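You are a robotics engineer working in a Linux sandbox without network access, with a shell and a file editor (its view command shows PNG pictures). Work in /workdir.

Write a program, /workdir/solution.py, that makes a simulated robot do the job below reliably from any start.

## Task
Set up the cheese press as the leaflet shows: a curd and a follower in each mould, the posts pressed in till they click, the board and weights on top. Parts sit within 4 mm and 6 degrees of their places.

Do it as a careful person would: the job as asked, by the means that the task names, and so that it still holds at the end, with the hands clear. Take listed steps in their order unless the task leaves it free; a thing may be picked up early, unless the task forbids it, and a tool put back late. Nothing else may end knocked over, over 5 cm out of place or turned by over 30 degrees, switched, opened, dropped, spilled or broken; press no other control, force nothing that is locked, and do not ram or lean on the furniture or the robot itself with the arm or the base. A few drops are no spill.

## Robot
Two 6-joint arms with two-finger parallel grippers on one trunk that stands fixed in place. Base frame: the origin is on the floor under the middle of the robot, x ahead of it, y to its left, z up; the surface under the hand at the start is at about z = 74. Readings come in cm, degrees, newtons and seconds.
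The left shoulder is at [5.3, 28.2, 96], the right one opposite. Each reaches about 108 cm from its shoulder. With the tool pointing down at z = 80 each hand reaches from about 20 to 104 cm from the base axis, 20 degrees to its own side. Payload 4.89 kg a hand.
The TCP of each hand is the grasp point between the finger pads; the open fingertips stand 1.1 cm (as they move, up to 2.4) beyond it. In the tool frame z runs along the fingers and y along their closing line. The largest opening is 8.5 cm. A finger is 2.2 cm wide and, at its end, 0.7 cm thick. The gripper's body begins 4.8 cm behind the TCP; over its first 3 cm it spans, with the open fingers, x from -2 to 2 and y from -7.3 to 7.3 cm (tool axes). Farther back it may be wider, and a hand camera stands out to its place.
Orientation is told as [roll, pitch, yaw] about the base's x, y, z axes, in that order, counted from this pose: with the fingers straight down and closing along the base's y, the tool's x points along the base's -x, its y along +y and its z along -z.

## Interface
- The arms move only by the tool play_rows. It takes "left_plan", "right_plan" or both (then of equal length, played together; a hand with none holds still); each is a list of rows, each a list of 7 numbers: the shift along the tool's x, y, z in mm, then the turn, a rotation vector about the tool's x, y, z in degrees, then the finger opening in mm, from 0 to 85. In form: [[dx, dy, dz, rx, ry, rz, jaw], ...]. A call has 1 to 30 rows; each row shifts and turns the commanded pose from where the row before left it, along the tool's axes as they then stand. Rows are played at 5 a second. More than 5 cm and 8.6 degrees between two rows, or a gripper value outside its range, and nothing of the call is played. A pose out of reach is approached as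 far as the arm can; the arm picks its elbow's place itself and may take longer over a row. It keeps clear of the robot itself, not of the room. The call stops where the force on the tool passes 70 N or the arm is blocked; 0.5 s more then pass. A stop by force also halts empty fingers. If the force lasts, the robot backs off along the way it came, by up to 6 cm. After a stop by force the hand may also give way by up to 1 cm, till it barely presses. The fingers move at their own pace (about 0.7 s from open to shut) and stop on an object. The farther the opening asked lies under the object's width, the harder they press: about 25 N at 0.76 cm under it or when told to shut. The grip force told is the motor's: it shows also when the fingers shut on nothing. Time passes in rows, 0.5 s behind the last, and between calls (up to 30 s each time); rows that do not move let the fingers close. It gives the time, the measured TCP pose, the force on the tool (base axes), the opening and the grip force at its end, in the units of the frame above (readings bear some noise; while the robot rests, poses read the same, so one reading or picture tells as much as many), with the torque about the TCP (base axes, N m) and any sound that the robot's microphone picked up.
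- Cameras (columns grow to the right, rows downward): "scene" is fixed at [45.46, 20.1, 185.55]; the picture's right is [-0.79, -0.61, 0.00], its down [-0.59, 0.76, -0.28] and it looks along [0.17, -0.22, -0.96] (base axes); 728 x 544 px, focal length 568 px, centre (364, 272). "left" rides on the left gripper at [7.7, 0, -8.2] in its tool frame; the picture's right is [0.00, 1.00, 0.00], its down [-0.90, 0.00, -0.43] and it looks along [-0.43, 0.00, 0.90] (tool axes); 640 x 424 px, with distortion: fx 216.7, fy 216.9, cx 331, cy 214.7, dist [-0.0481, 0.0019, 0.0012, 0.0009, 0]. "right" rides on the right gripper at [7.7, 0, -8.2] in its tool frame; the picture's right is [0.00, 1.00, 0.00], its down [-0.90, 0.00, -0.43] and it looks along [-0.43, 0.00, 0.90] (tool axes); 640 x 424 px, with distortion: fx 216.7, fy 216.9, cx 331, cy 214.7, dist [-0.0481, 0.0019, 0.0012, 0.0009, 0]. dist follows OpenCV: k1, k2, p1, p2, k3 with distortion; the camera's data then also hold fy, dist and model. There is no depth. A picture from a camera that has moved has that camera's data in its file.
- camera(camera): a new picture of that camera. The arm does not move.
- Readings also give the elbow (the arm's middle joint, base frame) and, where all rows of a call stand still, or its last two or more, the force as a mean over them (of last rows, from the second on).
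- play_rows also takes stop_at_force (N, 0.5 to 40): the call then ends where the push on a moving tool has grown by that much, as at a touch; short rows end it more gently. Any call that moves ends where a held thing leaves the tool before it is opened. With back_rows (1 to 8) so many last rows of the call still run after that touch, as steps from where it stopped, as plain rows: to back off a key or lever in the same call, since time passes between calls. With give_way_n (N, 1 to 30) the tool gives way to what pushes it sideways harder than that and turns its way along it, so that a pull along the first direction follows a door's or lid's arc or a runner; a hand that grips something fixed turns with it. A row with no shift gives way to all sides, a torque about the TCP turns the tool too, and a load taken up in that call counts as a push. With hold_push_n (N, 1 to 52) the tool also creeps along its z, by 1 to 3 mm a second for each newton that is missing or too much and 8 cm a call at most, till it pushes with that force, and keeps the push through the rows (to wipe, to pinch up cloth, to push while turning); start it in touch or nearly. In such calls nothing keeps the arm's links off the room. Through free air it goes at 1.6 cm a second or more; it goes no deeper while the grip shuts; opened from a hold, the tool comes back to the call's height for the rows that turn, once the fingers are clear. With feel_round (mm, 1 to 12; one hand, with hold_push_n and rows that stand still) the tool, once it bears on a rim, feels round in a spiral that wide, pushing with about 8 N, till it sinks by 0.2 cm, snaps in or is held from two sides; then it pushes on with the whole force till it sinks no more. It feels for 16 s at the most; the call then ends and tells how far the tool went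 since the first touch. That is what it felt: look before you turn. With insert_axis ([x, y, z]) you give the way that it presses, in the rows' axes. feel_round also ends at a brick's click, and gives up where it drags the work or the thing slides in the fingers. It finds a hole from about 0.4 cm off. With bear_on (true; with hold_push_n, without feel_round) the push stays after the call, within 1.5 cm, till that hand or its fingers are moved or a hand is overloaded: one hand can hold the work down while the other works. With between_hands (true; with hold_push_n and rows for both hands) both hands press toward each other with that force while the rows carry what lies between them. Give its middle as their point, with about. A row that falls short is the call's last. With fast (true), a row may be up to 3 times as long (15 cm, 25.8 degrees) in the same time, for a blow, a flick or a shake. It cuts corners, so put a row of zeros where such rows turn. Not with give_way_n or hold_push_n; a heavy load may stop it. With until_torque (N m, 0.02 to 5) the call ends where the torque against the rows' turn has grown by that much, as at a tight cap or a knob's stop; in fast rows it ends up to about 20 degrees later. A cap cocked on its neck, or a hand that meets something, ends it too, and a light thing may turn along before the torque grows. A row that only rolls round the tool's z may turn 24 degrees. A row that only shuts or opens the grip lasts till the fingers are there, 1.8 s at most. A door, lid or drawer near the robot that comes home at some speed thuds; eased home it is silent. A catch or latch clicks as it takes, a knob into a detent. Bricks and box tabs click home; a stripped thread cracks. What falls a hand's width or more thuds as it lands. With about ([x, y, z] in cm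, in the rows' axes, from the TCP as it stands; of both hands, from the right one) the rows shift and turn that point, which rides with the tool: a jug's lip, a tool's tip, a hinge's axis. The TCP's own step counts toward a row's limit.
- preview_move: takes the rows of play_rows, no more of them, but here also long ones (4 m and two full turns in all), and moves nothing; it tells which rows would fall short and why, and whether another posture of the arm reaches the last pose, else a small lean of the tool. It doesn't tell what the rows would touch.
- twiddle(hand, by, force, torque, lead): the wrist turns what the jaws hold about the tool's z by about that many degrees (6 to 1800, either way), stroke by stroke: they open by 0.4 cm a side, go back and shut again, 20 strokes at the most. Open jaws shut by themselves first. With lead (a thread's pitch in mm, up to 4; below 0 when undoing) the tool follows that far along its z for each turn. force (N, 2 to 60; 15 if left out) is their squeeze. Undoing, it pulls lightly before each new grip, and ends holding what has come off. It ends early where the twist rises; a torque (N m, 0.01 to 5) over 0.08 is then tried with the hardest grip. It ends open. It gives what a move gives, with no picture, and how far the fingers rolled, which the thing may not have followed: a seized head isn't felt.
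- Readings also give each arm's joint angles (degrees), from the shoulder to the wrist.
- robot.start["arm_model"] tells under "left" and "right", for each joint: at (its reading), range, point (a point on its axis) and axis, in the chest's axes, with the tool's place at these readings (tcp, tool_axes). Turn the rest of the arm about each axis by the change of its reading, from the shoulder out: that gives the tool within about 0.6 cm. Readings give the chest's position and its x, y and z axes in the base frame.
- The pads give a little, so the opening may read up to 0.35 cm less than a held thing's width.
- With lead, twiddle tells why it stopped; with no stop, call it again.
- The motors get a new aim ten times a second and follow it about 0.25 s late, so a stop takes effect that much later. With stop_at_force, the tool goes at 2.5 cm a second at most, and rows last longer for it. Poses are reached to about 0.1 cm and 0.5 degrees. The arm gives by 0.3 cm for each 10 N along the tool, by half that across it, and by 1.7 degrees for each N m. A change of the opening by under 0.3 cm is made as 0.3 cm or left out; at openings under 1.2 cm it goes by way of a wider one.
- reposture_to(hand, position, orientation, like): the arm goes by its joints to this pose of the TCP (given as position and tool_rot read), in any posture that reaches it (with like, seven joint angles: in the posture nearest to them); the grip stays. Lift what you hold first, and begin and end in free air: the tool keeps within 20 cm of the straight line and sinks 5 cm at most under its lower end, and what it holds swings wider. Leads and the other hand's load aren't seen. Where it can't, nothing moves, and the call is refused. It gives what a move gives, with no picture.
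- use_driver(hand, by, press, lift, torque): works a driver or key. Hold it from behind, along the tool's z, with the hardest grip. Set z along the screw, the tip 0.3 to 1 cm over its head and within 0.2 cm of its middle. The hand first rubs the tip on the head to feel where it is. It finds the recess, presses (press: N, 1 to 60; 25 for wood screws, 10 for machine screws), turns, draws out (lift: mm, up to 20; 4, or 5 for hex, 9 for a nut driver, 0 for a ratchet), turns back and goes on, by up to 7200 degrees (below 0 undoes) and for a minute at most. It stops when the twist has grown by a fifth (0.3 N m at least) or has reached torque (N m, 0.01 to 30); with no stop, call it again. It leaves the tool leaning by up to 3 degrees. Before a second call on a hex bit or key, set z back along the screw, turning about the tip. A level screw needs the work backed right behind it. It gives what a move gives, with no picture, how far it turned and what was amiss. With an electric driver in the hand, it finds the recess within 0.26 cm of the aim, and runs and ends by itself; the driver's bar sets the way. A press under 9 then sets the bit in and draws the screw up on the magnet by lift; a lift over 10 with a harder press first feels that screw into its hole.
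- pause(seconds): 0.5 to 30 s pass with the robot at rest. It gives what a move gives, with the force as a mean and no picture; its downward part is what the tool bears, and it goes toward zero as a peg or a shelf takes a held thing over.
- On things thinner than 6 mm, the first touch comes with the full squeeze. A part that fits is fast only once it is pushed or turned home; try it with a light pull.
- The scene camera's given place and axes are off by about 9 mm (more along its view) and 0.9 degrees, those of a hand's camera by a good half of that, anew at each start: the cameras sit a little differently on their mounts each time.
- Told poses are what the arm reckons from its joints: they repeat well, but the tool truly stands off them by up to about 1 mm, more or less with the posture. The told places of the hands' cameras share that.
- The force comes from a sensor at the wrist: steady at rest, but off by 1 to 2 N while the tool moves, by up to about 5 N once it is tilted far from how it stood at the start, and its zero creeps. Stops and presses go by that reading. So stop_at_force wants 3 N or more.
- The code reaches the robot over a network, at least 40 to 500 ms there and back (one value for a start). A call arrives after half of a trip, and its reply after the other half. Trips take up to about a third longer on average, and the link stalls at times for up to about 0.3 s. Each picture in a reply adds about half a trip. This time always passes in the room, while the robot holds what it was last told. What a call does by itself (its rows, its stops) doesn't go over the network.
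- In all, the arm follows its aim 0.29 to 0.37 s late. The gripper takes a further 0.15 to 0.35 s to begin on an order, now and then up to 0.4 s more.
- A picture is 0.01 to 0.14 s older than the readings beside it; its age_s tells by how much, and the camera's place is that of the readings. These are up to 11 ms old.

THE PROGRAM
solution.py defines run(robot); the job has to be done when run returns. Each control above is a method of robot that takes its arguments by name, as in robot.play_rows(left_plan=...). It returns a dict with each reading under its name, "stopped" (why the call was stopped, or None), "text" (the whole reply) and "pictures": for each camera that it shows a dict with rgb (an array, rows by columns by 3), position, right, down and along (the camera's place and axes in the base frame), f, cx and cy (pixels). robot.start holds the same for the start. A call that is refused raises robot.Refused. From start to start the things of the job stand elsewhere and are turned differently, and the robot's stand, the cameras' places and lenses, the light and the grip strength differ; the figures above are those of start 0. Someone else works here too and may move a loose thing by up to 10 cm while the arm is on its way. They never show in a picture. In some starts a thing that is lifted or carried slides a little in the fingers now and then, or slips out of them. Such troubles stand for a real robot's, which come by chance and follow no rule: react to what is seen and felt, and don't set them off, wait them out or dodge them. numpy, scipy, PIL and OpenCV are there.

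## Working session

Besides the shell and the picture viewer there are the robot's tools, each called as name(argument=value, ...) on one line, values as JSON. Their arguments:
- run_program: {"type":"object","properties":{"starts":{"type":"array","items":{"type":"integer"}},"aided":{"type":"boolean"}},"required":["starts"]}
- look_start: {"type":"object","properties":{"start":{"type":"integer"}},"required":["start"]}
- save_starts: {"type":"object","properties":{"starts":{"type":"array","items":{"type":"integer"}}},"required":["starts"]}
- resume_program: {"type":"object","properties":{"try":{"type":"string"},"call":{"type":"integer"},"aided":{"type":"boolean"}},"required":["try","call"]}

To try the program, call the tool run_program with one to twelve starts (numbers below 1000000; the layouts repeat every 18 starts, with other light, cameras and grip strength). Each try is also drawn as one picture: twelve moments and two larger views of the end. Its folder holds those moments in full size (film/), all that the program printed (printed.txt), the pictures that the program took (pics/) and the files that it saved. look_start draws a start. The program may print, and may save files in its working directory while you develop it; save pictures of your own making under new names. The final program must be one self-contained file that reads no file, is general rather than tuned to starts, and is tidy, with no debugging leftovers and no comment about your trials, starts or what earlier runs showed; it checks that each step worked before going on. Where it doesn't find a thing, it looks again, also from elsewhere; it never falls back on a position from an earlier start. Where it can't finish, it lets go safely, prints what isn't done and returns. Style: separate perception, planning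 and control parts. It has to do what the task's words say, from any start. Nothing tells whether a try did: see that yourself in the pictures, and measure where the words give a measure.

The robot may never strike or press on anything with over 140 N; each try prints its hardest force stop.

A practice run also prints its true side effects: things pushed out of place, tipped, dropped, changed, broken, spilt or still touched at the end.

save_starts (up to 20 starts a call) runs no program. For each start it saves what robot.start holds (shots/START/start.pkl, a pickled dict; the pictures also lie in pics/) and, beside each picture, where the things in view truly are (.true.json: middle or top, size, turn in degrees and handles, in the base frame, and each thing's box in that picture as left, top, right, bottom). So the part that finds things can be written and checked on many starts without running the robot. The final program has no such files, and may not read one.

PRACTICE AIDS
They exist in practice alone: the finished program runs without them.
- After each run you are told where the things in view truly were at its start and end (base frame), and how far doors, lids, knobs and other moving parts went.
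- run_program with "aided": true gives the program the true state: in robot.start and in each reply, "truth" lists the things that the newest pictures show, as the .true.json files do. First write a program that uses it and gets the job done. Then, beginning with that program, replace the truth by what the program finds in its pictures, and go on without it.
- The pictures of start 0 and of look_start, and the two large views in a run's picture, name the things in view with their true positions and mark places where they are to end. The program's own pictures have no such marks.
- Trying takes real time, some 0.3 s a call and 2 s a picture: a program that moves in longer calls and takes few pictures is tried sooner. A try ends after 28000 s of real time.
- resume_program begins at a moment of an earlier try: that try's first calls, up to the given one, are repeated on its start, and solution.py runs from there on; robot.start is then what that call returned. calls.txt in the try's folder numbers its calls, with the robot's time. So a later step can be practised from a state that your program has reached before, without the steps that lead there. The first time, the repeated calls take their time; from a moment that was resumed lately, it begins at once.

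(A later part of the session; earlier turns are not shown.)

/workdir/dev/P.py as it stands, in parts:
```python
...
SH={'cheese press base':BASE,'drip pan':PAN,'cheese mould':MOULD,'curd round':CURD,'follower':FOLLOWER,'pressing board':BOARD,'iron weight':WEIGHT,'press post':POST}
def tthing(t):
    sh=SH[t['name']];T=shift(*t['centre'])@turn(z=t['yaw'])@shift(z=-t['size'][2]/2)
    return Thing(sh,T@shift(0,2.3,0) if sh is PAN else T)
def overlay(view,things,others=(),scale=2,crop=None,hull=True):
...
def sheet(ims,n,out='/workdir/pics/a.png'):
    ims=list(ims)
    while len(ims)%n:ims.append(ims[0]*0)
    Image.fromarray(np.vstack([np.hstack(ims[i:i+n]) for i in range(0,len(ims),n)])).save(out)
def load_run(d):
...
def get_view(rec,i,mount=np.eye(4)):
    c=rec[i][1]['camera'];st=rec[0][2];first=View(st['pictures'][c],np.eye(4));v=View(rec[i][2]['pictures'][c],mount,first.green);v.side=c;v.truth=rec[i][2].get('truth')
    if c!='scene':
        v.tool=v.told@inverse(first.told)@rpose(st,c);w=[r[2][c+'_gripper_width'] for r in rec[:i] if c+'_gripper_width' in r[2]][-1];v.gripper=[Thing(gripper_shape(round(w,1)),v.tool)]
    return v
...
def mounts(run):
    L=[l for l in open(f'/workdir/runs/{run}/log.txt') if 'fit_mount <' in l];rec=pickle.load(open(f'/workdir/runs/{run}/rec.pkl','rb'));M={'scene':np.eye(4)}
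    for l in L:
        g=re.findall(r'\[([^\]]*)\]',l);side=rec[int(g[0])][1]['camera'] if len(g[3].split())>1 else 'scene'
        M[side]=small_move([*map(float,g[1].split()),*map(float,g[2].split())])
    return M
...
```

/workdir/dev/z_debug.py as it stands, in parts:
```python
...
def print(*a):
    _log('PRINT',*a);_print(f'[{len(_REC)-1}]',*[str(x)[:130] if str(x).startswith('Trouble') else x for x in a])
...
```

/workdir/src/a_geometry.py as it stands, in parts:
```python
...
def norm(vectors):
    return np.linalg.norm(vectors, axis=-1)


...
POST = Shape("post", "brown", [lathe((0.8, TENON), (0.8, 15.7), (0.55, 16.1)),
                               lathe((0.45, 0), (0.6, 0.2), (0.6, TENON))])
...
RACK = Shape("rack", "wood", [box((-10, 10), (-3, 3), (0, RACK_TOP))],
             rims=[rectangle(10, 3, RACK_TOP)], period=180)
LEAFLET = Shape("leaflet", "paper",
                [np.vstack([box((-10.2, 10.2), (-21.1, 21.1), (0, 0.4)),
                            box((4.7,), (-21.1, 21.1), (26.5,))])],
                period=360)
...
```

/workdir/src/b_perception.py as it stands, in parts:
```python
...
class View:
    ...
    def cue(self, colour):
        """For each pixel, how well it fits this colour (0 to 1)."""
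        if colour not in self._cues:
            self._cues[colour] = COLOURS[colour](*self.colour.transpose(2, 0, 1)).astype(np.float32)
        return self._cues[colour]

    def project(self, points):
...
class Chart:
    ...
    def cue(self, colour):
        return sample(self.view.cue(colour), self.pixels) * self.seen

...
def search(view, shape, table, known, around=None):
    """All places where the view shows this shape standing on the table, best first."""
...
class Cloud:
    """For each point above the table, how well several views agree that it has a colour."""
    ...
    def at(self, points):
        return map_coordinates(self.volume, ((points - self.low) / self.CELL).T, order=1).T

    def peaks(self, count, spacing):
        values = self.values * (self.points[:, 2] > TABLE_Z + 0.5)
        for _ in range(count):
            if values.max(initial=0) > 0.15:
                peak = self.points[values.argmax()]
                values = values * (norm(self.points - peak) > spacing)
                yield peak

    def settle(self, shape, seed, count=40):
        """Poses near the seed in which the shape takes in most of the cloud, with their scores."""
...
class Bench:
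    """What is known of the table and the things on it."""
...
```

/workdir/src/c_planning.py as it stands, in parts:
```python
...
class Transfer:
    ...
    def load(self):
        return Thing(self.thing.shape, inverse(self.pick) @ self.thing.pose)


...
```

```bash
cd /workdir && for r in 1 6 14 15; do echo == $r; grep -B4 "left the tool;" runs/009_start$r/log.txt | grep -v PRINT | grep "grasp\|left the tool" | sed 's/  */ /g; s/, /,/g' | cut -c1-135; done; ./lg 009_start6 400 413
```

```text
== 1
[173] r pick/grasp/open_to 2 t 321.9 [77.2,-36.94,79.31] [0.0,-10.0,13.2] F [0.2,0.0,1.3] w 2.61 25.4 
[175] r put/travel/follow 23 t 327.2 [78.4,-16.11,92.31] [-0.3,-10.1,15.6] F [0.4,-0.3,0.5] w 0.0 20.9 STOP stopped in row 13 (right ha
== 6
[115] r pick/grasp/open_to 2 t 212.4 [71.91,-36.59,78.22] [-0.2,-0.1,3.2] F [-0.3,0.7,1.1] w 4.28 4.2 
[116] r rise/move_to/follow 7 t 214.7 [71.88,-36.57,80.21] [-0.2,0.3,3.2] F [-0.3,-0.1,-0.5] w 4.4 0.1 STOP stopped in row 7 (right han
[184] r pick/grasp/open_to 2 t 333.6 [81.22,-39.34,79.19] [-0.2,0.0,13.4] F [-0.5,-0.5,0.0] w 2.56 42.8 
[186] r put/travel/follow 21 t 338.7 [81.06,-23.78,89.13] [0.1,-0.1,17.3] F [-0.1,-0.1,0.1] w 0.0 32.6 STOP stopped in row 11 (right ha
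[442] r pick/grasp/open_to 2 t 818.4 [65.92,-1.13,76.59] [0.1,0.1,30.1] F [-1.7,-0.4,2.0] w 5.32 43.1 
[444] r put/travel/follow 17 t 823.5 [70.81,-1.51,95.83] [0.0,-0.3,48.0] F [-0.2,0.5,0.1] w 0.0 30.7 STOP stopped in row 10 (right hand
== 14
[38] r pick/grasp/open_to 2 t 92.2 [96.94,-48.17,77.33] [-0.2,-9.7,79.6] F [0.7,0.1,-0.1] w 0.28 37.3 
[40] r put/travel/follow 18 t 96.4 [96.83,-47.28,85.01] [0.1,-9.3,73.6] F [-0.1,0.4,-0.3] w 0.0 33.3 STOP stopped in row 6 (right hand)
[71] r pick/grasp/open_to 2 t 162.5 [96.43,-48.08,77.38] [-0.2,-10.1,79.4] F [-0.6,0.3,0.0] w 0.28 37.0 
[73] r put/travel/follow 18 t 166.4 [96.41,-48.02,84.96] [-0.3,-10.1,78.8] F [-0.5,-0.2,-0.3] w 0.0 33.4 STOP stopped in row 5 (right h
[276] r pick/grasp/open_to 2 t 518.4 [89.53,-56.12,79.36] [-0.2,-9.8,-0.4] F [-0.3,0.2,0.4] w 2.6 42.0 
[278] r put/travel/follow 25 t 523.0 [89.63,-47.12,89.03] [-0.3,-9.9,0.8] F [0.1,-0.2,0.0] w 0.0 33.6 STOP stopped in row 9 (right hand
[415] l pick/grasp/open_to 2 t 791.4 [91.15,16.18,90.46] [0.2,-10.2,-10.9] F [-0.1,0.6,1.1] w 1.56 41.7 
[417] l put/travel/follow 14 t 796.7 [85.29,-1.1,96.81] [0.1,-10.0,-22.3] F [0.1,0.5,0.5] w 0.0 30.3 STOP stopped in row 12 (left hand)
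== 15
[169] r pick/grasp/open_to 2 t 328.0 [67.04,-33.56,78.21] [-0.1,0.0,2.6] F [0.1,-0.4,0.7] w 4.48 2.1 STOP stopped in row 2 (right hand)
[189] r pick/grasp/open_to 2 t 361.4 [83.02,-39.35,79.43] [0.0,-20.5,17.2] F [0.8,-0.6,0.2] w 2.59 44.2 
[191] r put/travel/follow 22 t 366.7 [84.43,-23.33,89.15] [-0.1,-20.3,18.2] F [0.0,-1.0,0.3] w 0.0 33.3 STOP stopped in row 11 (right h
[400] l park/travel 21 t 735.9 [31.85,62.98,105.78] [-0.2,-0.3,0.2] F [0.4,-0.2,0.3] w 6.57 0.0 
[401] r pick/travel/open_to 2 t 738.0 [32.26,-63.18,106.32] [-0.3,0.1,0.5] F [0.1,0.1,-0.2] w 7.52 0.0 
[402] r pick/travel 20 t 742.7 [64.94,0.25,82.93] [-0.1,0.3,30.1] F [0.2,-0.1,0.4] w 7.52 0.1 
[403] locate < observe weight m0.96 at [64.93 0.24 75.35] h0.5 t0.0 ERR [0.03 0.04 0.05] tilt 0
[403] plan_transfer < pick right cost 0.5 lean 0 0 yaw 30 84 grip 5.5
[404] r pick/travel 3 t 744.4 [64.95,0.21,82.96] [0.1,-0.2,30.5] F [0.6,0.2,-0.2] w 7.52 0.0 
[405] r fill/pick/feel_down 13 t 747.8 [64.97,0.23,76.55] [0.1,-0.2,30.5] F [-0.1,0.3,0.0] w 7.52 0.1 
[406] locate < observe weight m0.85 at [64.93 0.26 75.35] h0.3 t0.0 ERR [0.03 0.06 0.05] tilt 0
[407] r adjust/move_to 2 t 749.1 [64.91,0.21,76.56] [0.1,-0.2,30.5] F [-0.3,0.5,0.5] w 7.52 0.1 
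[408] r pick/grasp/open_to 2 t 751.3 [64.88,0.22,76.58] [0.0,-0.2,30.5] F [-0.4,0.9,0.1] w 5.45 43.0 
[409] r rise/move_to 7 t 753.5 [64.94,0.29,79.08] [-0.1,-0.3,30.4] F [-1.5,1.9,8.1] w 2.88 4.4 STOP stopped in row 7 (right hand): the force on the tool passed its limit 
[410] r rise/move_to 7 t 755.6 [64.88,0.21,80.6] [-0.1,-0.3,30.4] F [0.5,0.0,-0.2] w 0.0 34.0 
[411] r put/travel 5 t 757.5 [64.88,0.22,83.92] [-0.1,-0.3,30.4] F [0.1,-0.1,-0.5] w 0.0 34.4 
[411] PRINT Trouble: the weight has slipped out of the fingers.
[412] r rise/move_to 6 t 759.4 [64.87,0.23,88.96] [-0.1,-0.3,30.5] F [0.5,0.3,-0.1] w 0.0 34.3 
[413] r park/travel 20 t 764.3 [32.22,-63.06,105.95] [0.3,0.2,0.2] F [0.0,0.5,-0.4] w 0.0 34.1 
```

```bash
cd /workdir && W=150 ./lg 009_start1 300 500 'sink_to\|rise\|insert/move_to\|refit' | head -90
```

```text
[300] locate_held < aim post m0.71 at [76.42 -6.4 89.52] h124.8 t0.2 ERR [0.02 -0.1 0.02] tilt 0 shift [0.01 -0.02 0.] rot [0.08 0.01 0.]
[301] l adjust/move_to 2 t 572.5 [76.25,-6.41,96.59] [0.1,0.1,-25.5] F [0.0,0.6,-0.4] w 1.59 26.2 
[302] l insert/line_up/feel_down 8 t 574.8 [76.24,-6.43,92.73] [0.1,0.1,-25.5] F [-0.5,0.1,-0.2] w 1.59 25.8 
[303] locate_held < aim post m0.70 at [76.34 -6.46 85.6] h124.8 t0.4 ERR [0.04 -0.06 -0.] tilt 0 shift [0.02 0.03 0.] rot [-0.21 0.05 0.]
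[304] l adjust/move_to 2 t 576.2 [76.31,-6.5,92.7] [0.1,0.1,-25.5] F [-0.2,-0.4,-0.5] w 1.59 25.7 
[306] l put/put/open_to 2 t 580.1 [76.35,-6.49,90.77] [0.1,0.1,-25.5] F [0.2,-0.2,-0.1] w 2.97 0.1 
[307] l check/travel 5 t 581.9 [76.32,-6.5,96.49] [0.1,0.1,-25.5] F [-0.9,0.0,-0.9] w 2.97 0.0 
[308] locate < inspect post m0.89 at [76.46 -6.5 83.55] h94.3 t0.0 ERR [0.06 -0.1 -0.15] tilt 0
[309] l press_home/travel/open_to 2 t 584.6 [76.32,-6.51,96.48] [0.1,0.1,-25.5] F [-0.6,0.3,-0.8] w 0.0 20.9 
[310] l press_home/travel 4 t 586.1 [76.46,-6.51,96.48] [-0.1,-0.4,-30.0] F [-0.3,-0.3,-1.0] w 0.0 20.6 
[311] l fill/press_home/feel_down 11 t 588.8 [76.53,-6.48,94.14] [-0.1,-0.3,-30.0] F [-0.6,-0.1,-0.2] w 0.0 21.3 STOP forcehe commanded pose now l
[312] l fill/press_home/press 16 t 592.7 [76.53,-6.48,94.09] [-0.1,-0.3,-30.0] F [-0.5,0.8,-0.1] w 0.0 20.9 heard: snap
[313] plan_transfer < choose left cost 0.2 lean 0 0 yaw -13 -10 grip 1.6
[314] l pick/travel 2 t 595.5 [76.5,-6.49,96.42] [-0.1,-0.3,-30.0] F [-0.1,0.1,-0.4] w 0.0 21.2 
[315] l pick/travel/open_to 2 t 597.2 [76.5,-6.49,96.42] [-0.1,-0.3,-30.0] F [-0.1,0.5,-0.3] w 3.39 0.0 
[316] l pick/travel 14 t 600.8 [83.68,39.05,96.09] [0.0,0.5,-13.0] F [-0.6,0.4,0.5] w 3.39 0.1 
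[317] locate < observe post m1.00 at [83.77 38.88 83.15] h91.5 t0.0 ERR [-0.03 -0.12 0.05] tilt 0
[317] plan_transfer < pick left cost 0.1 lean 0 0 yaw -14 -10 grip 1.6
[318] l pick/travel 2 t 602.3 [83.82,38.94,96.0] [0.0,-0.5,-13.6] F [-0.4,0.3,-0.2] w 3.39 0.0 
[319] l fill/pick/feel_down 12 t 605.4 [83.85,38.87,90.33] [0.0,-0.4,-13.6] F [-0.9,0.5,-0.7] w 3.39 0.0 
[320] locate < observe post m0.94 at [83.81 38.86 83.15] h90.8 t0.0 ERR [0.01 -0.14 0.05] tilt 0
[321] l adjust/move_to 2 t 606.7 [83.79,38.96,90.34] [0.0,-0.4,-13.6] F [-0.6,0.3,-0.1] w 3.39 0.1 
[322] l pick/grasp/open_to 2 t 608.4 [83.79,38.96,90.34] [0.1,-0.4,-13.6] F [-0.5,0.2,-0.1] w 1.59 26.0 
[324] l put/travel 17 t 614.7 [74.85,13.14,96.71] [0.0,-0.4,-10.0] F [0.0,0.9,-0.5] w 1.59 25.8 
[325] locate_held < aim post m0.96 at [74.83 13.06 89.54] h94.4 t0.2 ERR [0.03 -0.04 0.04] tilt 0 shift [0.05 0.05 0.] rot [0.08 -0.07 -0.]
[326] l adjust/move_to 2 t 616.1 [74.56,13.25,96.7] [0.0,-0.4,-10.0] F [-0.2,0.0,-0.2] w 1.59 24.9 
[327] l insert/line_up/feel_down 8 t 618.4 [74.55,13.19,92.71] [0.0,-0.4,-10.0] F [-0.5,0.4,-0.3] w 1.59 25.7 
[328] locate_held < aim post m0.98 at [74.56 13.13 85.55] h94.4 t0.1 ERR [-0.04 -0.07 0.05] tilt 0 shift [0.01 0. 0.] rot [-0. 0.03 -0.]
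[329] l adjust/move_to 2 t 619.7 [74.29,13.14,92.73] [0.0,-0.4,-10.0] F [-0.4,0.4,-0.6] w 1.59 26.0 
[330] locate_held < aim post m0.98 at [74.27 13.07 85.57] h94.4 t0.1 ERR [-0.03 -0.03 -0.03] tilt 0 shift [-0.01 0.01 0.] rot [-0.04 -0.05 -0.]
[331] l adjust/move_to 2 t 621.1 [74.29,13.14,92.72] [0.0,-0.4,-10.0] F [-0.2,0.6,-0.4] w 1.59 25.7 
[335] locate_held < aim post m0.97 at [74.24 13.02 85.57] h94.4 t0.1 ERR [0.04 -0.08 -0.03] tilt 0 shift [0.03 0.01 -0.] rot [-0.04 0.17 -0.]
[336] l adjust/move_to 2 t 626.3 [74.26,13.08,92.73] [0.0,-0.4,-10.0] F [-0.6,0.3,-0.9] w 1.59 25.8 
[340] locate_held < aim post m0.95 at [74.27 13.02 85.55] h94.4 t0.2 ERR [0.07 -0.08 -0.05] tilt 1 shift [0. 0.01 -0.] rot [-0.04 0.09 -0.]
[341] l adjust/move_to 2 t 631.5 [74.26,13.08,92.71] [0.0,-0.4,-10.0] F [0.0,0.2,-0.9] w 1.59 25.8 
[366] locate_held < aim post m0.78 at [74.38 12.87 85.54] h94.4 t0.5 ERR [0.28 -0.13 -0.06] tilt 3 shift [0.01 0.03 -0.] rot [-0.13 0.28 0.]
[367] l adjust/move_to 2 t 662.3 [74.12,13.04,92.67] [-0.1,-1.1,-10.0] F [0.0,1.2,-0.8] w 1.56 26.1 
[368] locate_held < aim post m0.82 at [74.26 12.99 85.52] h94.4 t0.1 ERR [0.36 -0.11 0.02] tilt 2 shift [0.02 0.01 -0.] rot [-0.01 0.27 -0.]
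[369] l adjust/move_to 2 t 663.6 [74.07,13.13,92.77] [-0.1,-1.1,-10.0] F [-0.5,0.6,-0.9] w 1.56 25.6 
[411] l put/travel 16 t 721.5 [83.82,38.97,96.83] [0.0,-0.3,-13.4] F [-0.5,0.2,-1.0] w 1.56 26.1 
[412] locate_held < aim post m0.55 at [83.81 38.92 89.65] h91.0 t1.0 ERR [0.61 -0.18 -0.15] tilt 7 shift [0.08 -0.03 -0.] rot [0.12 0.15 -0.]
[413] l adjust/move_to 2 t 722.8 [83.7,38.89,96.81] [0.0,-1.2,-13.6] F [-0.1,0.5,0.4] w 1.56 25.7 
[414] l insert/line_up/feel_down 9 t 725.3 [83.74,38.89,92.29] [0.0,-1.2,-13.6] F [0.2,0.3,0.1] w 1.56 25.8 
[415] locate_held < aim post m0.62 at [83.75 38.86 85.15] h90.8 t0.3 ERR [0.55 -0.14 -0.05] tilt 6 shift [0.1 -0.01 -0.] rot [0.08 0.2 -0.]
[416] l adjust/move_to 2 t 726.6 [83.83,38.96,92.3] [0.0,-1.2,-13.6] F [-0.1,0.2,-0.2] w 1.56 26.2 
[420] locate_held < aim post m0.61 at [83.71 38.92 85.07] h90.8 t0.6 ERR [0.41 -0.18 -0.13] tilt 6 shift [0.11 -0.03 -0.] rot [0.14 0.22 -0.]
[421] l adjust/move_to 2 t 731.8 [83.82,38.85,92.31] [0.3,-1.6,-13.6] F [-0.1,-0.2,-0.7] w 1.56 25.6 
[422] locate_held < aim post m0.66 at [83.72 38.86 85.48] h90.8 t0.4 ERR [0.32 -0.14 0.18] tilt 6 shift [0.12 -0. -0.31] rot [0.05 0.22 -0.]
[423] l adjust/move_to 2 t 733.1 [83.95,38.82,92.35] [0.3,-1.6,-13.6] F [-0.4,-0.1,-0.4] w 1.56 25.4 
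[427] locate_held < aim post m0.68 at [83.8 38.84 85.46] h90.8 t0.6 ERR [0.3 -0.16 0.16] tilt 7 shift [0.12 0. -0.] rot [-0.04 0.22 -0.]
[428] l adjust/move_to 2 t 738.7 [83.94,38.92,92.32] [0.3,-2.3,-13.6] F [0.4,0.1,-0.3] w 1.56 25.8 
[429] locate_held < aim post m0.71 at [83.76 38.94 85.45] h90.8 t0.3 ERR [0.26 -0.16 0.25] tilt 6 shift [0.11 0.03 -0.] rot [-0.16 0.23 0.]
[430] l adjust/move_to 2 t 740.0 [84.0,38.83,92.3] [0.3,-2.3,-13.6] F [0.0,0.6,-0.1] w 1.56 25.6 
[455] locate_held < aim post m0.69 at [83.82 38.81 85.44] h90.8 t0.4 ERR [0.42 -0.19 0.14] tilt 8 shift [0.08 -0.01 -0.] rot [0.08 0.24 -0.]
[456] l adjust/move_to 2 t 772.4 [84.15,38.8,92.26] [0.3,-2.3,-13.6] F [0.3,0.2,-0.3] w 1.56 25.5 
[496] PRINT Trouble: the post does not go into its place.
[497] l insist/let_go/feel_down 30 t 829.0 [84.38,38.59,91.43] [0.3,-2.3,-13.6] F [0.3,-0.3,0.2] w 1.56 25.8 STOP forcehe commanded pose now li
[498] l insist/let_go/open_to 2 t 830.4 [84.38,38.59,91.43] [0.3,-2.3,-13.6] F [0.3,-0.5,0.1] w 3.09 0.0 
[500] l park/travel 17 t 836.5 [32.04,63.1,106.05] [0.0,-0.2,-0.2] F [0.3,-0.5,-0.4] w 3.09 0.0 
```

```bash
cd /workdir && W=150 ./lg 009_start1 240 370 | grep refit | awk 'NR%2==0'; cat > dev/t18.py <<'E'
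exec(open('dev/P.py').read())
run=sys.argv[1];rec=load_run(run);M=mounts(run);ims=[]
for i in map(int,sys.argv[3:]):
    v=get_view(rec,i,M[rec[i][1]['camera']]);tt=[t for t in v.truth if t['name'] in SH];T=[tthing(t) for t in tt]
    ims.append(overlay(v,[t for t in T if t.shape.name==sys.argv[2]],T,scale=1.5,hull=False))
sheet(ims,2)
E
python dev/t18.py 009_start1 base 325 330
```

```text
[249] fit < refit base m1.00 at [80.11 3.65 75.8] h94.7 t0.0 ERR [0.01 -0.05 0.] tilt 0 dyaw -0.3
[252] fit < refit base m1.00 at [80.12 3.62 75.8] h94.7 t0.0 ERR [0.02 -0.08 0.] tilt 0 dyaw -0.3
[257] fit < refit base m1.00 at [80.09 3.64 75.8] h94.7 t0.0 ERR [-0.01 -0.06 0.] tilt 0 dyaw -0.3
[275] fit < refit base m0.99 at [80.11 3.66 75.8] h94.7 t0.0 ERR [0.01 -0.04 0.] tilt 0 dyaw -0.3
[278] fit < refit base m0.98 at [80.11 3.68 75.8] h94.7 t0.0 ERR [0.01 -0.02 0.] tilt 0 dyaw -0.3
[283] fit < refit base m1.00 at [80.11 3.68 75.8] h94.7 t0.0 ERR [0.01 -0.02 0.] tilt 0 dyaw -0.3
[300] fit < refit base m1.00 at [80.08 3.69 75.8] h94.7 t0.0 ERR [-0.02 -0.01 0.] tilt 0 dyaw -0.3
[303] fit < refit base m1.00 at [80.09 3.67 75.8] h94.7 t0.0 ERR [-0.01 -0.03 0.] tilt 0 dyaw -0.3
[308] fit < refit base m0.99 at [80.08 3.68 75.8] h94.7 t0.0 ERR [-0.02 -0.02 0.] tilt 0 dyaw -0.3
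[325] fit < refit base m0.71 at [79.73 3.64 75.8] h94.1 t0.0 ERR [-0.37 -0.06 0.] tilt 0 dyaw -0.9
[328] fit < refit base m0.87 at [79.57 3.65 75.8] h94.8 t0.0 ERR [-0.53 -0.05 0.] tilt 0 dyaw -0.2
[330] fit < refit base m0.84 at [79.54 3.64 75.8] h94.8 t0.0 ERR [-0.56 -0.06 0.] tilt 0 dyaw -0.2
[335] fit < refit base m0.85 at [79.54 3.64 75.8] h94.8 t0.0 ERR [-0.56 -0.06 0.] tilt 0 dyaw -0.2
[340] fit < refit base m0.86 at [79.54 3.64 75.8] h94.8 t0.0 ERR [-0.56 -0.06 0.] tilt 0 dyaw -0.2
[366] fit < refit base m0.87 at [79.53 3.63 75.8] h94.8 t0.0 ERR [-0.57 -0.07 0.] tilt 0 dyaw -0.2
[368] fit < refit base m0.85 at [79.52 3.63 75.8] h94.8 t0.0 ERR [-0.58 -0.07 0.] tilt 0 dyaw -0.2
```

View /workdir/pics/a.png

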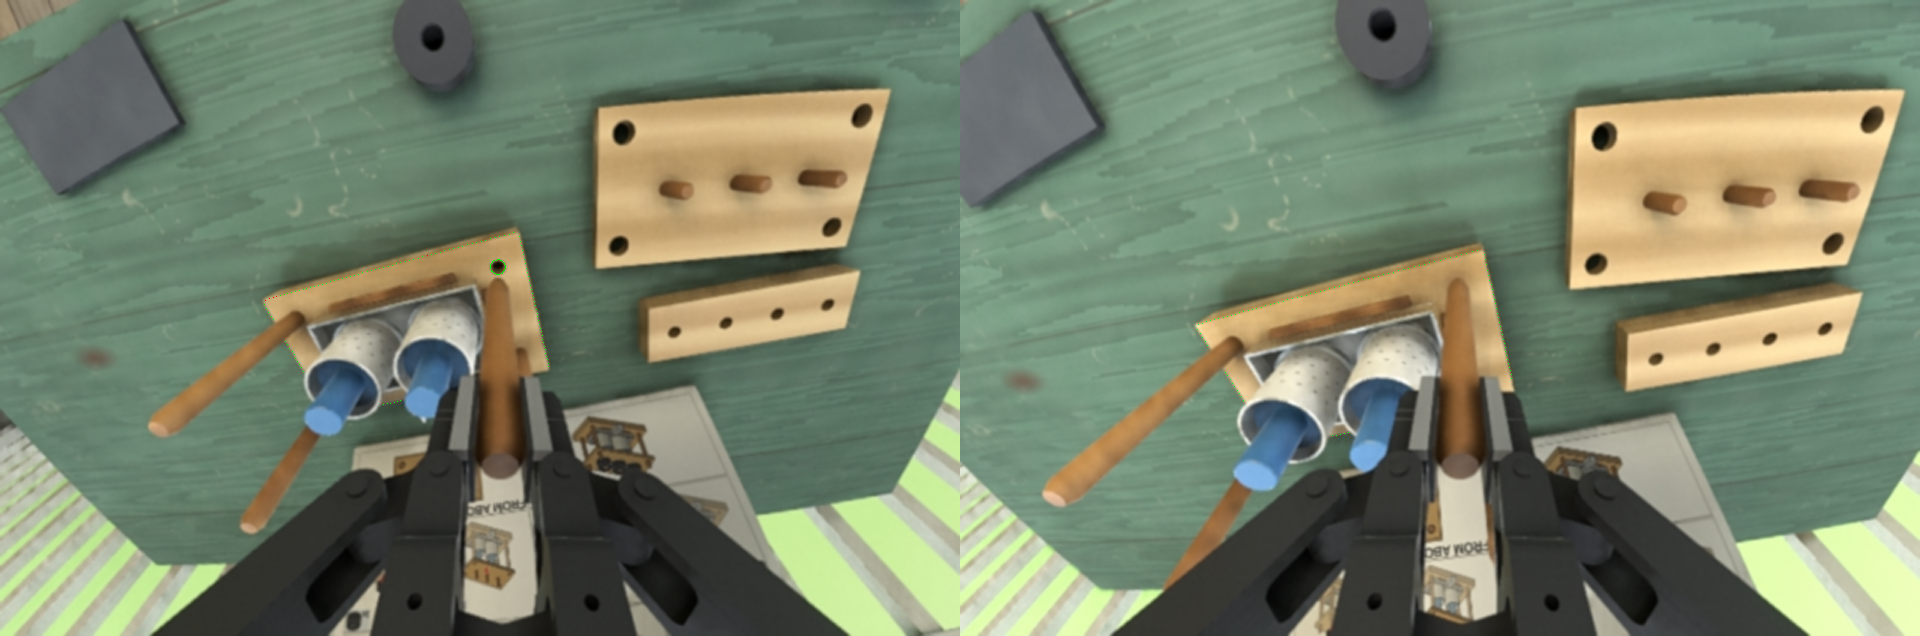

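```bash
cd /workdir && ls runs/007_start7 runs/009_start6; for r in runs/00[3-9]*; do echo -n "$r: "; grep -c "left the tool;.*" <(grep -v PRINT $r/log.txt); done | tr '\n' ' '; python - <<'E'
import pickle,numpy as np
np.set_printoptions(precision=1,suppress=True,linewidth=200)
for run,i in(('009_start6',186),('009_start14',40)):
    rec=pickle.load(open(f'runs/{run}/rec.pkl','rb'))
    print(np.array(list(rec[i][1].values())[0]).T);print(rec[i][2]['text'][:300])
E
grep "put/travel\|carry\|grasp" runs/007_start14/log.txt | head -4 | cut -c1-160;  grep -A3 "grasp.* w 2.[56]" runs/007_start6/log.txt | head -8 | cut -c1-160
```

```text
runs/007_start7:
calls.txt
film
film.png
log.txt
pics
printed.txt
rec.pkl
solution.py

runs/009_start6:
calls.txt
film
film.png
log.txt
pics
printed.txt
rec.pkl
solution.py
runs/003_start7: 0 runs/004_start0: 0 runs/004_start7: 2 runs/005_start1: 0 runs/005_start2: 0 runs/005_start3: 0 runs/005_start4: 0 runs/005_start5: 0 runs/005_start6: 0 runs/005_start7: 0 runs/005_start8: 0 runs/006_start4: 0 runs/007_start1: 0 runs/007_start14: 1 runs/007_start6: 1 runs/007_start7: 1 runs/009_start1: 1 runs/009_start14: 4 runs/009_start15: 2 runs/009_start6: 3 [[  0.    0.    0.    0.   -1.5  -4.7  -6.5  -6.9  -7.2  -7.5  -7.9  -8.2  -8.5  -8.9  -9.2  -9.5  -9.9 -10.3  -8.   -2.7   0. ]
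 [ -0.   -0.1  -0.1  -0.    6.9  20.6  27.3  27.3  27.2  27.1  27.   26.9  26.8  26.7  26.6  26.5  26.5  26.5  19.8   6.6   0. ]
 [ -6.9 -20.8 -20.8  -6.9  -1.1  -3.3  -4.4  -4.4  -4.4  -4.4  -4.4  -4.4  -4.4  -4.4  -4.4  -4.4  -2.7  -0.1  -0.1  -0.    0. ]
 [  0.    0.    0.    0.   -0.   -0.   -0.   -0.   -0.   -0.   -0.   -0.   -0.   -0.   -0.   -0.   -0.   -0.   -0.   -0.    0. ]
 [  0.    0.    0.    0.   -0.   -0.   -0.   -0.   -0.   -0.   -0.   -0.   -0.   -0.   -0.   -0.   -0.   -0.   -0.   -0.    0. ]
 [  0.    0.    0.    0.   -0.2  -0.5  -0.7  -0.7  -0.7  -0.7  -0.7  -0.7  -0.7  -0.7  -0.7  -0.7  -0.7  -0.7  -0.5  -0.2   0. ]
 [  0.    0.    0.    0.    0.    0.    0.    0.    0.    0.    0.    0.    0.    0.    0.    0.    0.    0.    0.    0.    0. ]]
t: 338.7
left_position: [31.99, 62.94, 105.83]
left_tool_rot: [-0.1, -0.4, 0.2]
left_contact_force: [0.6, 0.2, 0.7]
left_ft_torque: [-0.02, 0.08, -0.01]
left_gripper_width: 8.53
left_grasp_force: 0.1
left_joint angles: [-62.8, -25.8, 0.0, 122.0, 96.2, 89.6, -62.7]
left_elbow: [-1.79, 25.2, 134.31]
r
[[ -1.2  -3.5  -3.5  -1.2  -2.5  -7.6  -9.7  -9.1  -8.4  -7.5  -6.6  -5.5  -4.4  -3.1  -1.8  -0.4   0.1   0. ]
 [ -0.   -0.   -0.   -0.    0.6   2.1   3.8   5.    6.1   7.1   8.    8.8   9.4   9.9  10.2   7.8   2.6   0. ]
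 [ -6.8 -20.4 -20.4  -6.8   0.1   0.3   0.6   0.7   0.9   1.    1.1   1.    1.    1.    1.    0.7   0.2   0. ]
 [  0.    0.    0.    0.    0.2   0.7   1.    1.    1.1   1.1   1.1   1.1   1.1   1.1   1.    0.7   0.2   0. ]
 [  0.    0.    0.    0.    0.2   0.5   0.6   0.4   0.3   0.2   0.   -0.1  -0.3  -0.4  -0.5  -0.5  -0.2   0. ]
 [  0.    0.    0.    0.    1.8   5.4   7.2   7.2   7.2   7.2   7.2   7.2   7.2   7.2   7.2   5.4   1.8   0. ]
 [  0.    0.    0.    0.    0.    0.    0.    0.    0.    0.    0.    0.    0.    0.    0.    0.    0.    0. ]]
t: 96.4
left_position: [32.21, 63.09, 106.25]
left_tool_rot: [0.3, 0.1, -0.3]
left_contact_force: [0.4, -0.1, -0.1]
left_ft_torque: [0.01, 0.07, 0.01]
left_gripper_width: 8.51
left_grasp_force: 0.1
left_joint angles: [-62.1, -25.4, 0.0, 121.2, 96.1, 90.2, -62.4]
left_elbow: [-1.91, 25.6, 134.41]
rig
[38]     r pick/grasp/open_to 2 t 95.2 [96.86, -48.2, 77.32] [-0.3, -10.1, 80.2] F [-0.2, 0.2, 0.4] w 0.28 37.3 
[40]     r put/travel/follow 18 t 101.9 [96.11, -36.59, 84.72] [-0.5, -9.9, 0.3] F [-0.9, -0.8, -2.1] w 0.32 36.9 
[57]     r pick/grasp/open_to 2 t 127.5 [96.41, -47.25, 76.59] [0.0, -0.1, 90.1] F [-0.5, 0.4, 0.8] w 2.81 41.7 
[59]     r put/travel/follow 20 t 134.6 [84.24, -12.29, 84.08] [0.2, -0.2, 7.1] F [0.0, 0.5, -1.4] w 2.81 41.8 
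[150]     r pick/grasp/open_to 2 t 276.0 [90.74, -36.72, 79.42] [-0.2, -9.9, 16.0] F [-0.5, -0.3, 1.9] w 2.56 43.0 
[151]     r rise/move_to/follow 7 t 278.1 [90.72, -36.73, 81.33] [-0.1, -9.9, 15.9] F [0.1, -0.6, -1.5] w 2.56 43.1 
[152]     r put/travel/follow 23 t 283.6 [81.36, 7.76, 92.01] [-0.1, -9.9, 26.1] F [-0.2, -0.7, -1.2] w 2.56 43.0 
[153] locate_held < aim follower m0.97 at [81.54  7.9  89.49] h8.8 t0.1 ERR [ 0.04  0.1  -0.01] tilt 0 shift [ 0.01  0.04 -0.  ] rot [-0.    0.02  0.  ]
--
[169]     r pick/grasp/open_to 2 t 307.6 [81.24, -39.3, 79.2] [-0.4, 0.0, 14.9] F [-0.3, 0.1, -0.2] w 2.56 43.4 
[170]     r rise/move_to/follow 7 t 309.7 [81.22, -39.32, 81.2] [-0.3, 0.0, 14.9] F [-0.2, 0.2, -1.4] w 2.56 42.8 
[171]     r put/travel/follow 21 t 314.8 [80.9, 0.28, 91.67] [-0.1, 0.1, 18.8] F [0.2, -0.1, -0.6] w 2.56 42.9 grep: runs/003_start7/log.txt: No such file or directory
grep: runs/006_start4/log.txt: No such file or directory
```

```bash
cd /workdir && for r in runs/00[3-9]*; do echo -n "$r: "; python - $r <<'E'
import re,sys
o=[]
for l in open(sys.argv[1]+'/log.txt'):
    m=re.search(r'^\[(\d+)\] locate_held < \w+ (.*?) m\d.*ERR \[(.*?)\].*shift \[(.*?)\]',l)
    if m:
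        z=float(m[4].split()[2]);e=float(m[3].split()[2])
        if abs(z+e)>.4:o.append(f'{m[1]}:{m[2][:4]}{z+e:.1f}')
print(*o[:9])
E
done
```

```text
runs/003_start7: runs/004_start0: 
runs/004_start7: 
runs/005_start1: 
runs/005_start2: 
runs/005_start3: 
runs/005_start4: 
runs/005_start5: 
runs/005_start6: 36:drip-0.8
runs/005_start7: 36:drip0.5
runs/005_start8: 
runs/006_start4: runs/007_start1: 120:curd0.6 236:post-0.9 247:post-1.0
runs/007_start14: 60:drip0.6 124:curd1.0 126:curd-0.6
runs/007_start6: 75:moul1.2 286:post-1.0 288:post-1.0 290:post-1.0
runs/007_start7: 280:boar1.4
runs/009_start1: 252:post-0.5 725:post0.6 1017:post0.7 1037:post0.8 1096:post1.0
runs/009_start14: 134:drip-1.9 158:drip-1.8 160:drip-1.9 162:drip-2.3 164:drip-0.4 344:post-0.4 393:post-0.5 396:post-1.8
runs/009_start15: 41:drip-0.5 49:drip0.7 53:drip0.4 57:drip0.5 67:drip-0.9 69:drip-0.6 267:post-0.5 272:post-0.6 277:post-0.7
runs/009_start6: 273:post-0.4 278:post-0.4Traceback (most recent call last):
  File "<stdin>", line 3, in <module>
FileNotFoundError: [Errno 2] No such file or directory: 'runs/003_start7/log.txt'
Traceback (most recent call last):
  File "<stdin>", line 3, in <module>
FileNotFoundError: [Errno 2] No such file or directory: 'runs/006_start4/log.txt'
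```

```bash
cd /workdir && W=150 ./lg 009_start14 417 505 | grep -v "travel\|rise\|fit <" | head -20; cat > dev/t17.py <<'E'
exec(open('dev/P.py').read())
run,a,b,name=sys.argv[1],int(sys.argv[2]),int(sys.argv[3]),sys.argv[4]
rec=load_run(run);M=mounts(run);cams=[i for i,r in enumerate(rec) if r[0]=='camera' and a<=i<=b];print(cams)
views=[get_view(rec,i,M[rec[i][1]['camera']]) for i in cams];v=views[0]
t=max([t for w in views for t in w.truth if name in t['name']],key=lambda t:t['tilt']);print(t)
sheet([overlay(w,[],scale=2.4,crop=[*w.project(np.array(t['centre'])),75],hull=False) for w in views][:10],5)
E
python dev/t17.py 009_start14 417 439 post
```

```text
[417] PRINT Trouble: a move was stopped in row 12 (left hand): the held thing left the tool; the commanded pose is now the measured one.
[439] search < find_stray post: 
[439] find_stray < add_strays None
[439] PRINT Trouble: no post is to be seen.
[459] search < find_stray post: 
[459] find_stray < add_strays None
[459] PRINT Trouble: no post is to be seen.
[479] search < find_stray post: 
[479] find_stray < add_strays None
[479] PRINT Trouble: no post is to be seen.
[499] search < find_stray post: 
[499] find_stray < add_strays post m0.85 at [86.58 -12.66 77.13] h-76.3 t92.1 ERR [-0.92 9.14 -6.47] tilt 0
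[501] plan_transfer < plan_relay left cost 2.8 lean 45 45 yaw 90 -8 grip 1.6
[501] plan_transfer < plan_relay right cost 5.5 lean 37 53 yaw -90 7 grip 1.6
[501] plan_transfer < plan_relay right cost 2.8 lean 45 45 yaw -90 7 grip 1.6
[501] plan_transfer < plan_relay left cost 2.8 lean 45 45 yaw 90 -8 grip 1.6
[501] plan_transfer < plan_relay left cost 2.7 lean 45 45 yaw 90 -8 grip 1.6
[501] plan_transfer < plan_relay right cost 4.1 lean 30 60 yaw -0 7 grip 1.6
[501] plan_transfer < plan_relay left cost 2.8 lean 45 45 yaw 90 -8 grip 1.6
[501] plan_transfer < plan_relay right cost 3.8 lean 30 60 yaw 90 22 grip 1.6
[420, 423, 425, 427, 429, 433, 435, 437, 439]
{'name': 'press post', 'centre': [77.5, -0.1, 75.6], 'size': [1.6, 1.6, 16.1], 'yaw': 5.0, 'tilt': 96, 'foot_top_z': [73.6, 77.6]}
```

View /workdir/pics/a.png

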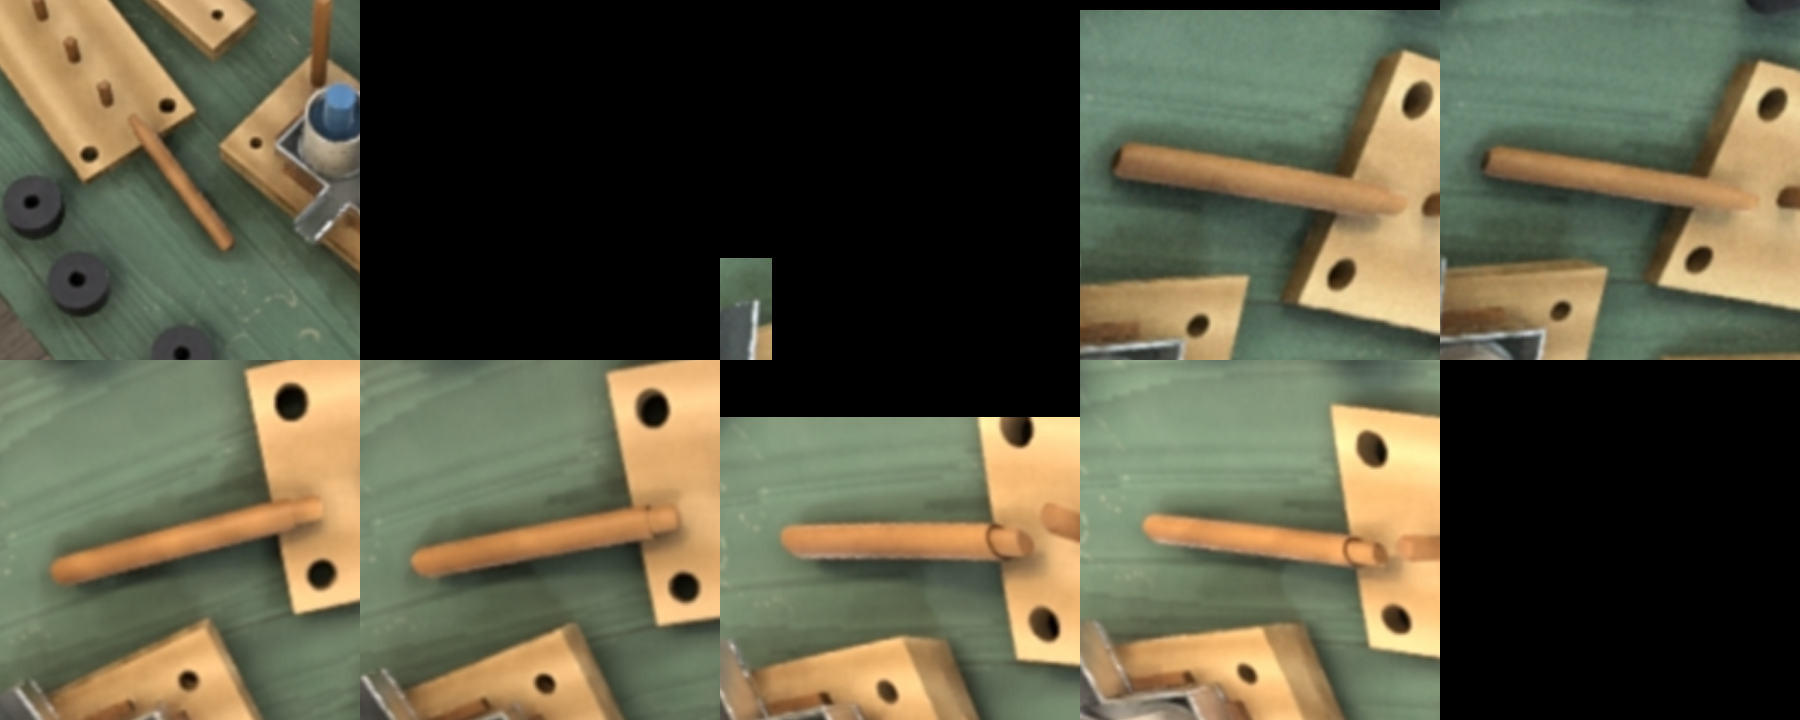

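```bash
cd /workdir && cat >> dev/P.py <<'E'
def stray_case(run,a,b,name,where=None):
    rec=load_run(run);M=mounts(run);cams=[i for i,r in enumerate(rec) if r[0]=='camera' and a<=i<=b]
    views=[get_view(rec,i,M[rec[i][1]['camera']]) for i in cams];tt=[]
    for w in views:
        for t in w.truth:
            if t['name'] in SH and not any(t['name']==u['name'] and norm(np.subtract(t['centre'],u['centre']))<1 for u in tt):tt.append(t)
    first=[i for i,r in enumerate(rec) if r[0]=='camera'][0]
    bench=Bench(get_view(rec,first,M['scene']));fix=[t for t in bench.things if t.shape in(RACK,LEAFLET)]
    t=max([t for t in tt if name in t['name']],key=lambda t:t['tilt'] if where is None else -norm(np.subtract(t['centre'][:2],where)))
    return views,bench.table,fix+[tthing(u) for u in tt if u is not t],t
E
cat > /tmp/t.py <<'E'
exec(open('dev/P.py').read())
views,table,known,t=stray_case('009_start14',417,439,'post')
c=Cloud(views,'deep brown',table,known)
for p in c.peaks(12,7):print(p,c.at(p[None]),max(s for s,_ in c.settle(POST,p)))
print(c.at(np.array([t['centre']])))
ims=[np.dstack([v.cue('deep brown')*255]*3).astype('u1')[:424,:640] for v in views[3:7]];sheet(ims,2)
E
python /tmp/t.py
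```

```text
[ 86.2 -16.1  77.9] [0.79] 0.19735182455423722
[90.4 25.9 76.7] [0.79] 0.034901024836339674
[91.  16.3 76.7] [0.76] 0.05296241546301782
[85.6 -8.9 77.3] [0.69] 0.24014294070939388
[ 86.8 -22.1  91.1] [0.63] 0.16979309586398486
[93.4 -1.7 83.3] [0.63] 0.18166142090379298
[83.2 27.1 75.5] [0.62] 0.04086267852215208
[77.2 10.9 78.5] [0.61] 0.26374659906894066
[78.4 22.3 77.3] [0.6] 0.04814840181938111
[ 95.8 -21.5  88.7] [0.54] 0.1679712183165581
[79.6 42.7 95.9] [0.51] 0.06840364753917758
[ 86.8 -22.1  82.7] [0.51] 0.19856456124303976
[0.34]
```

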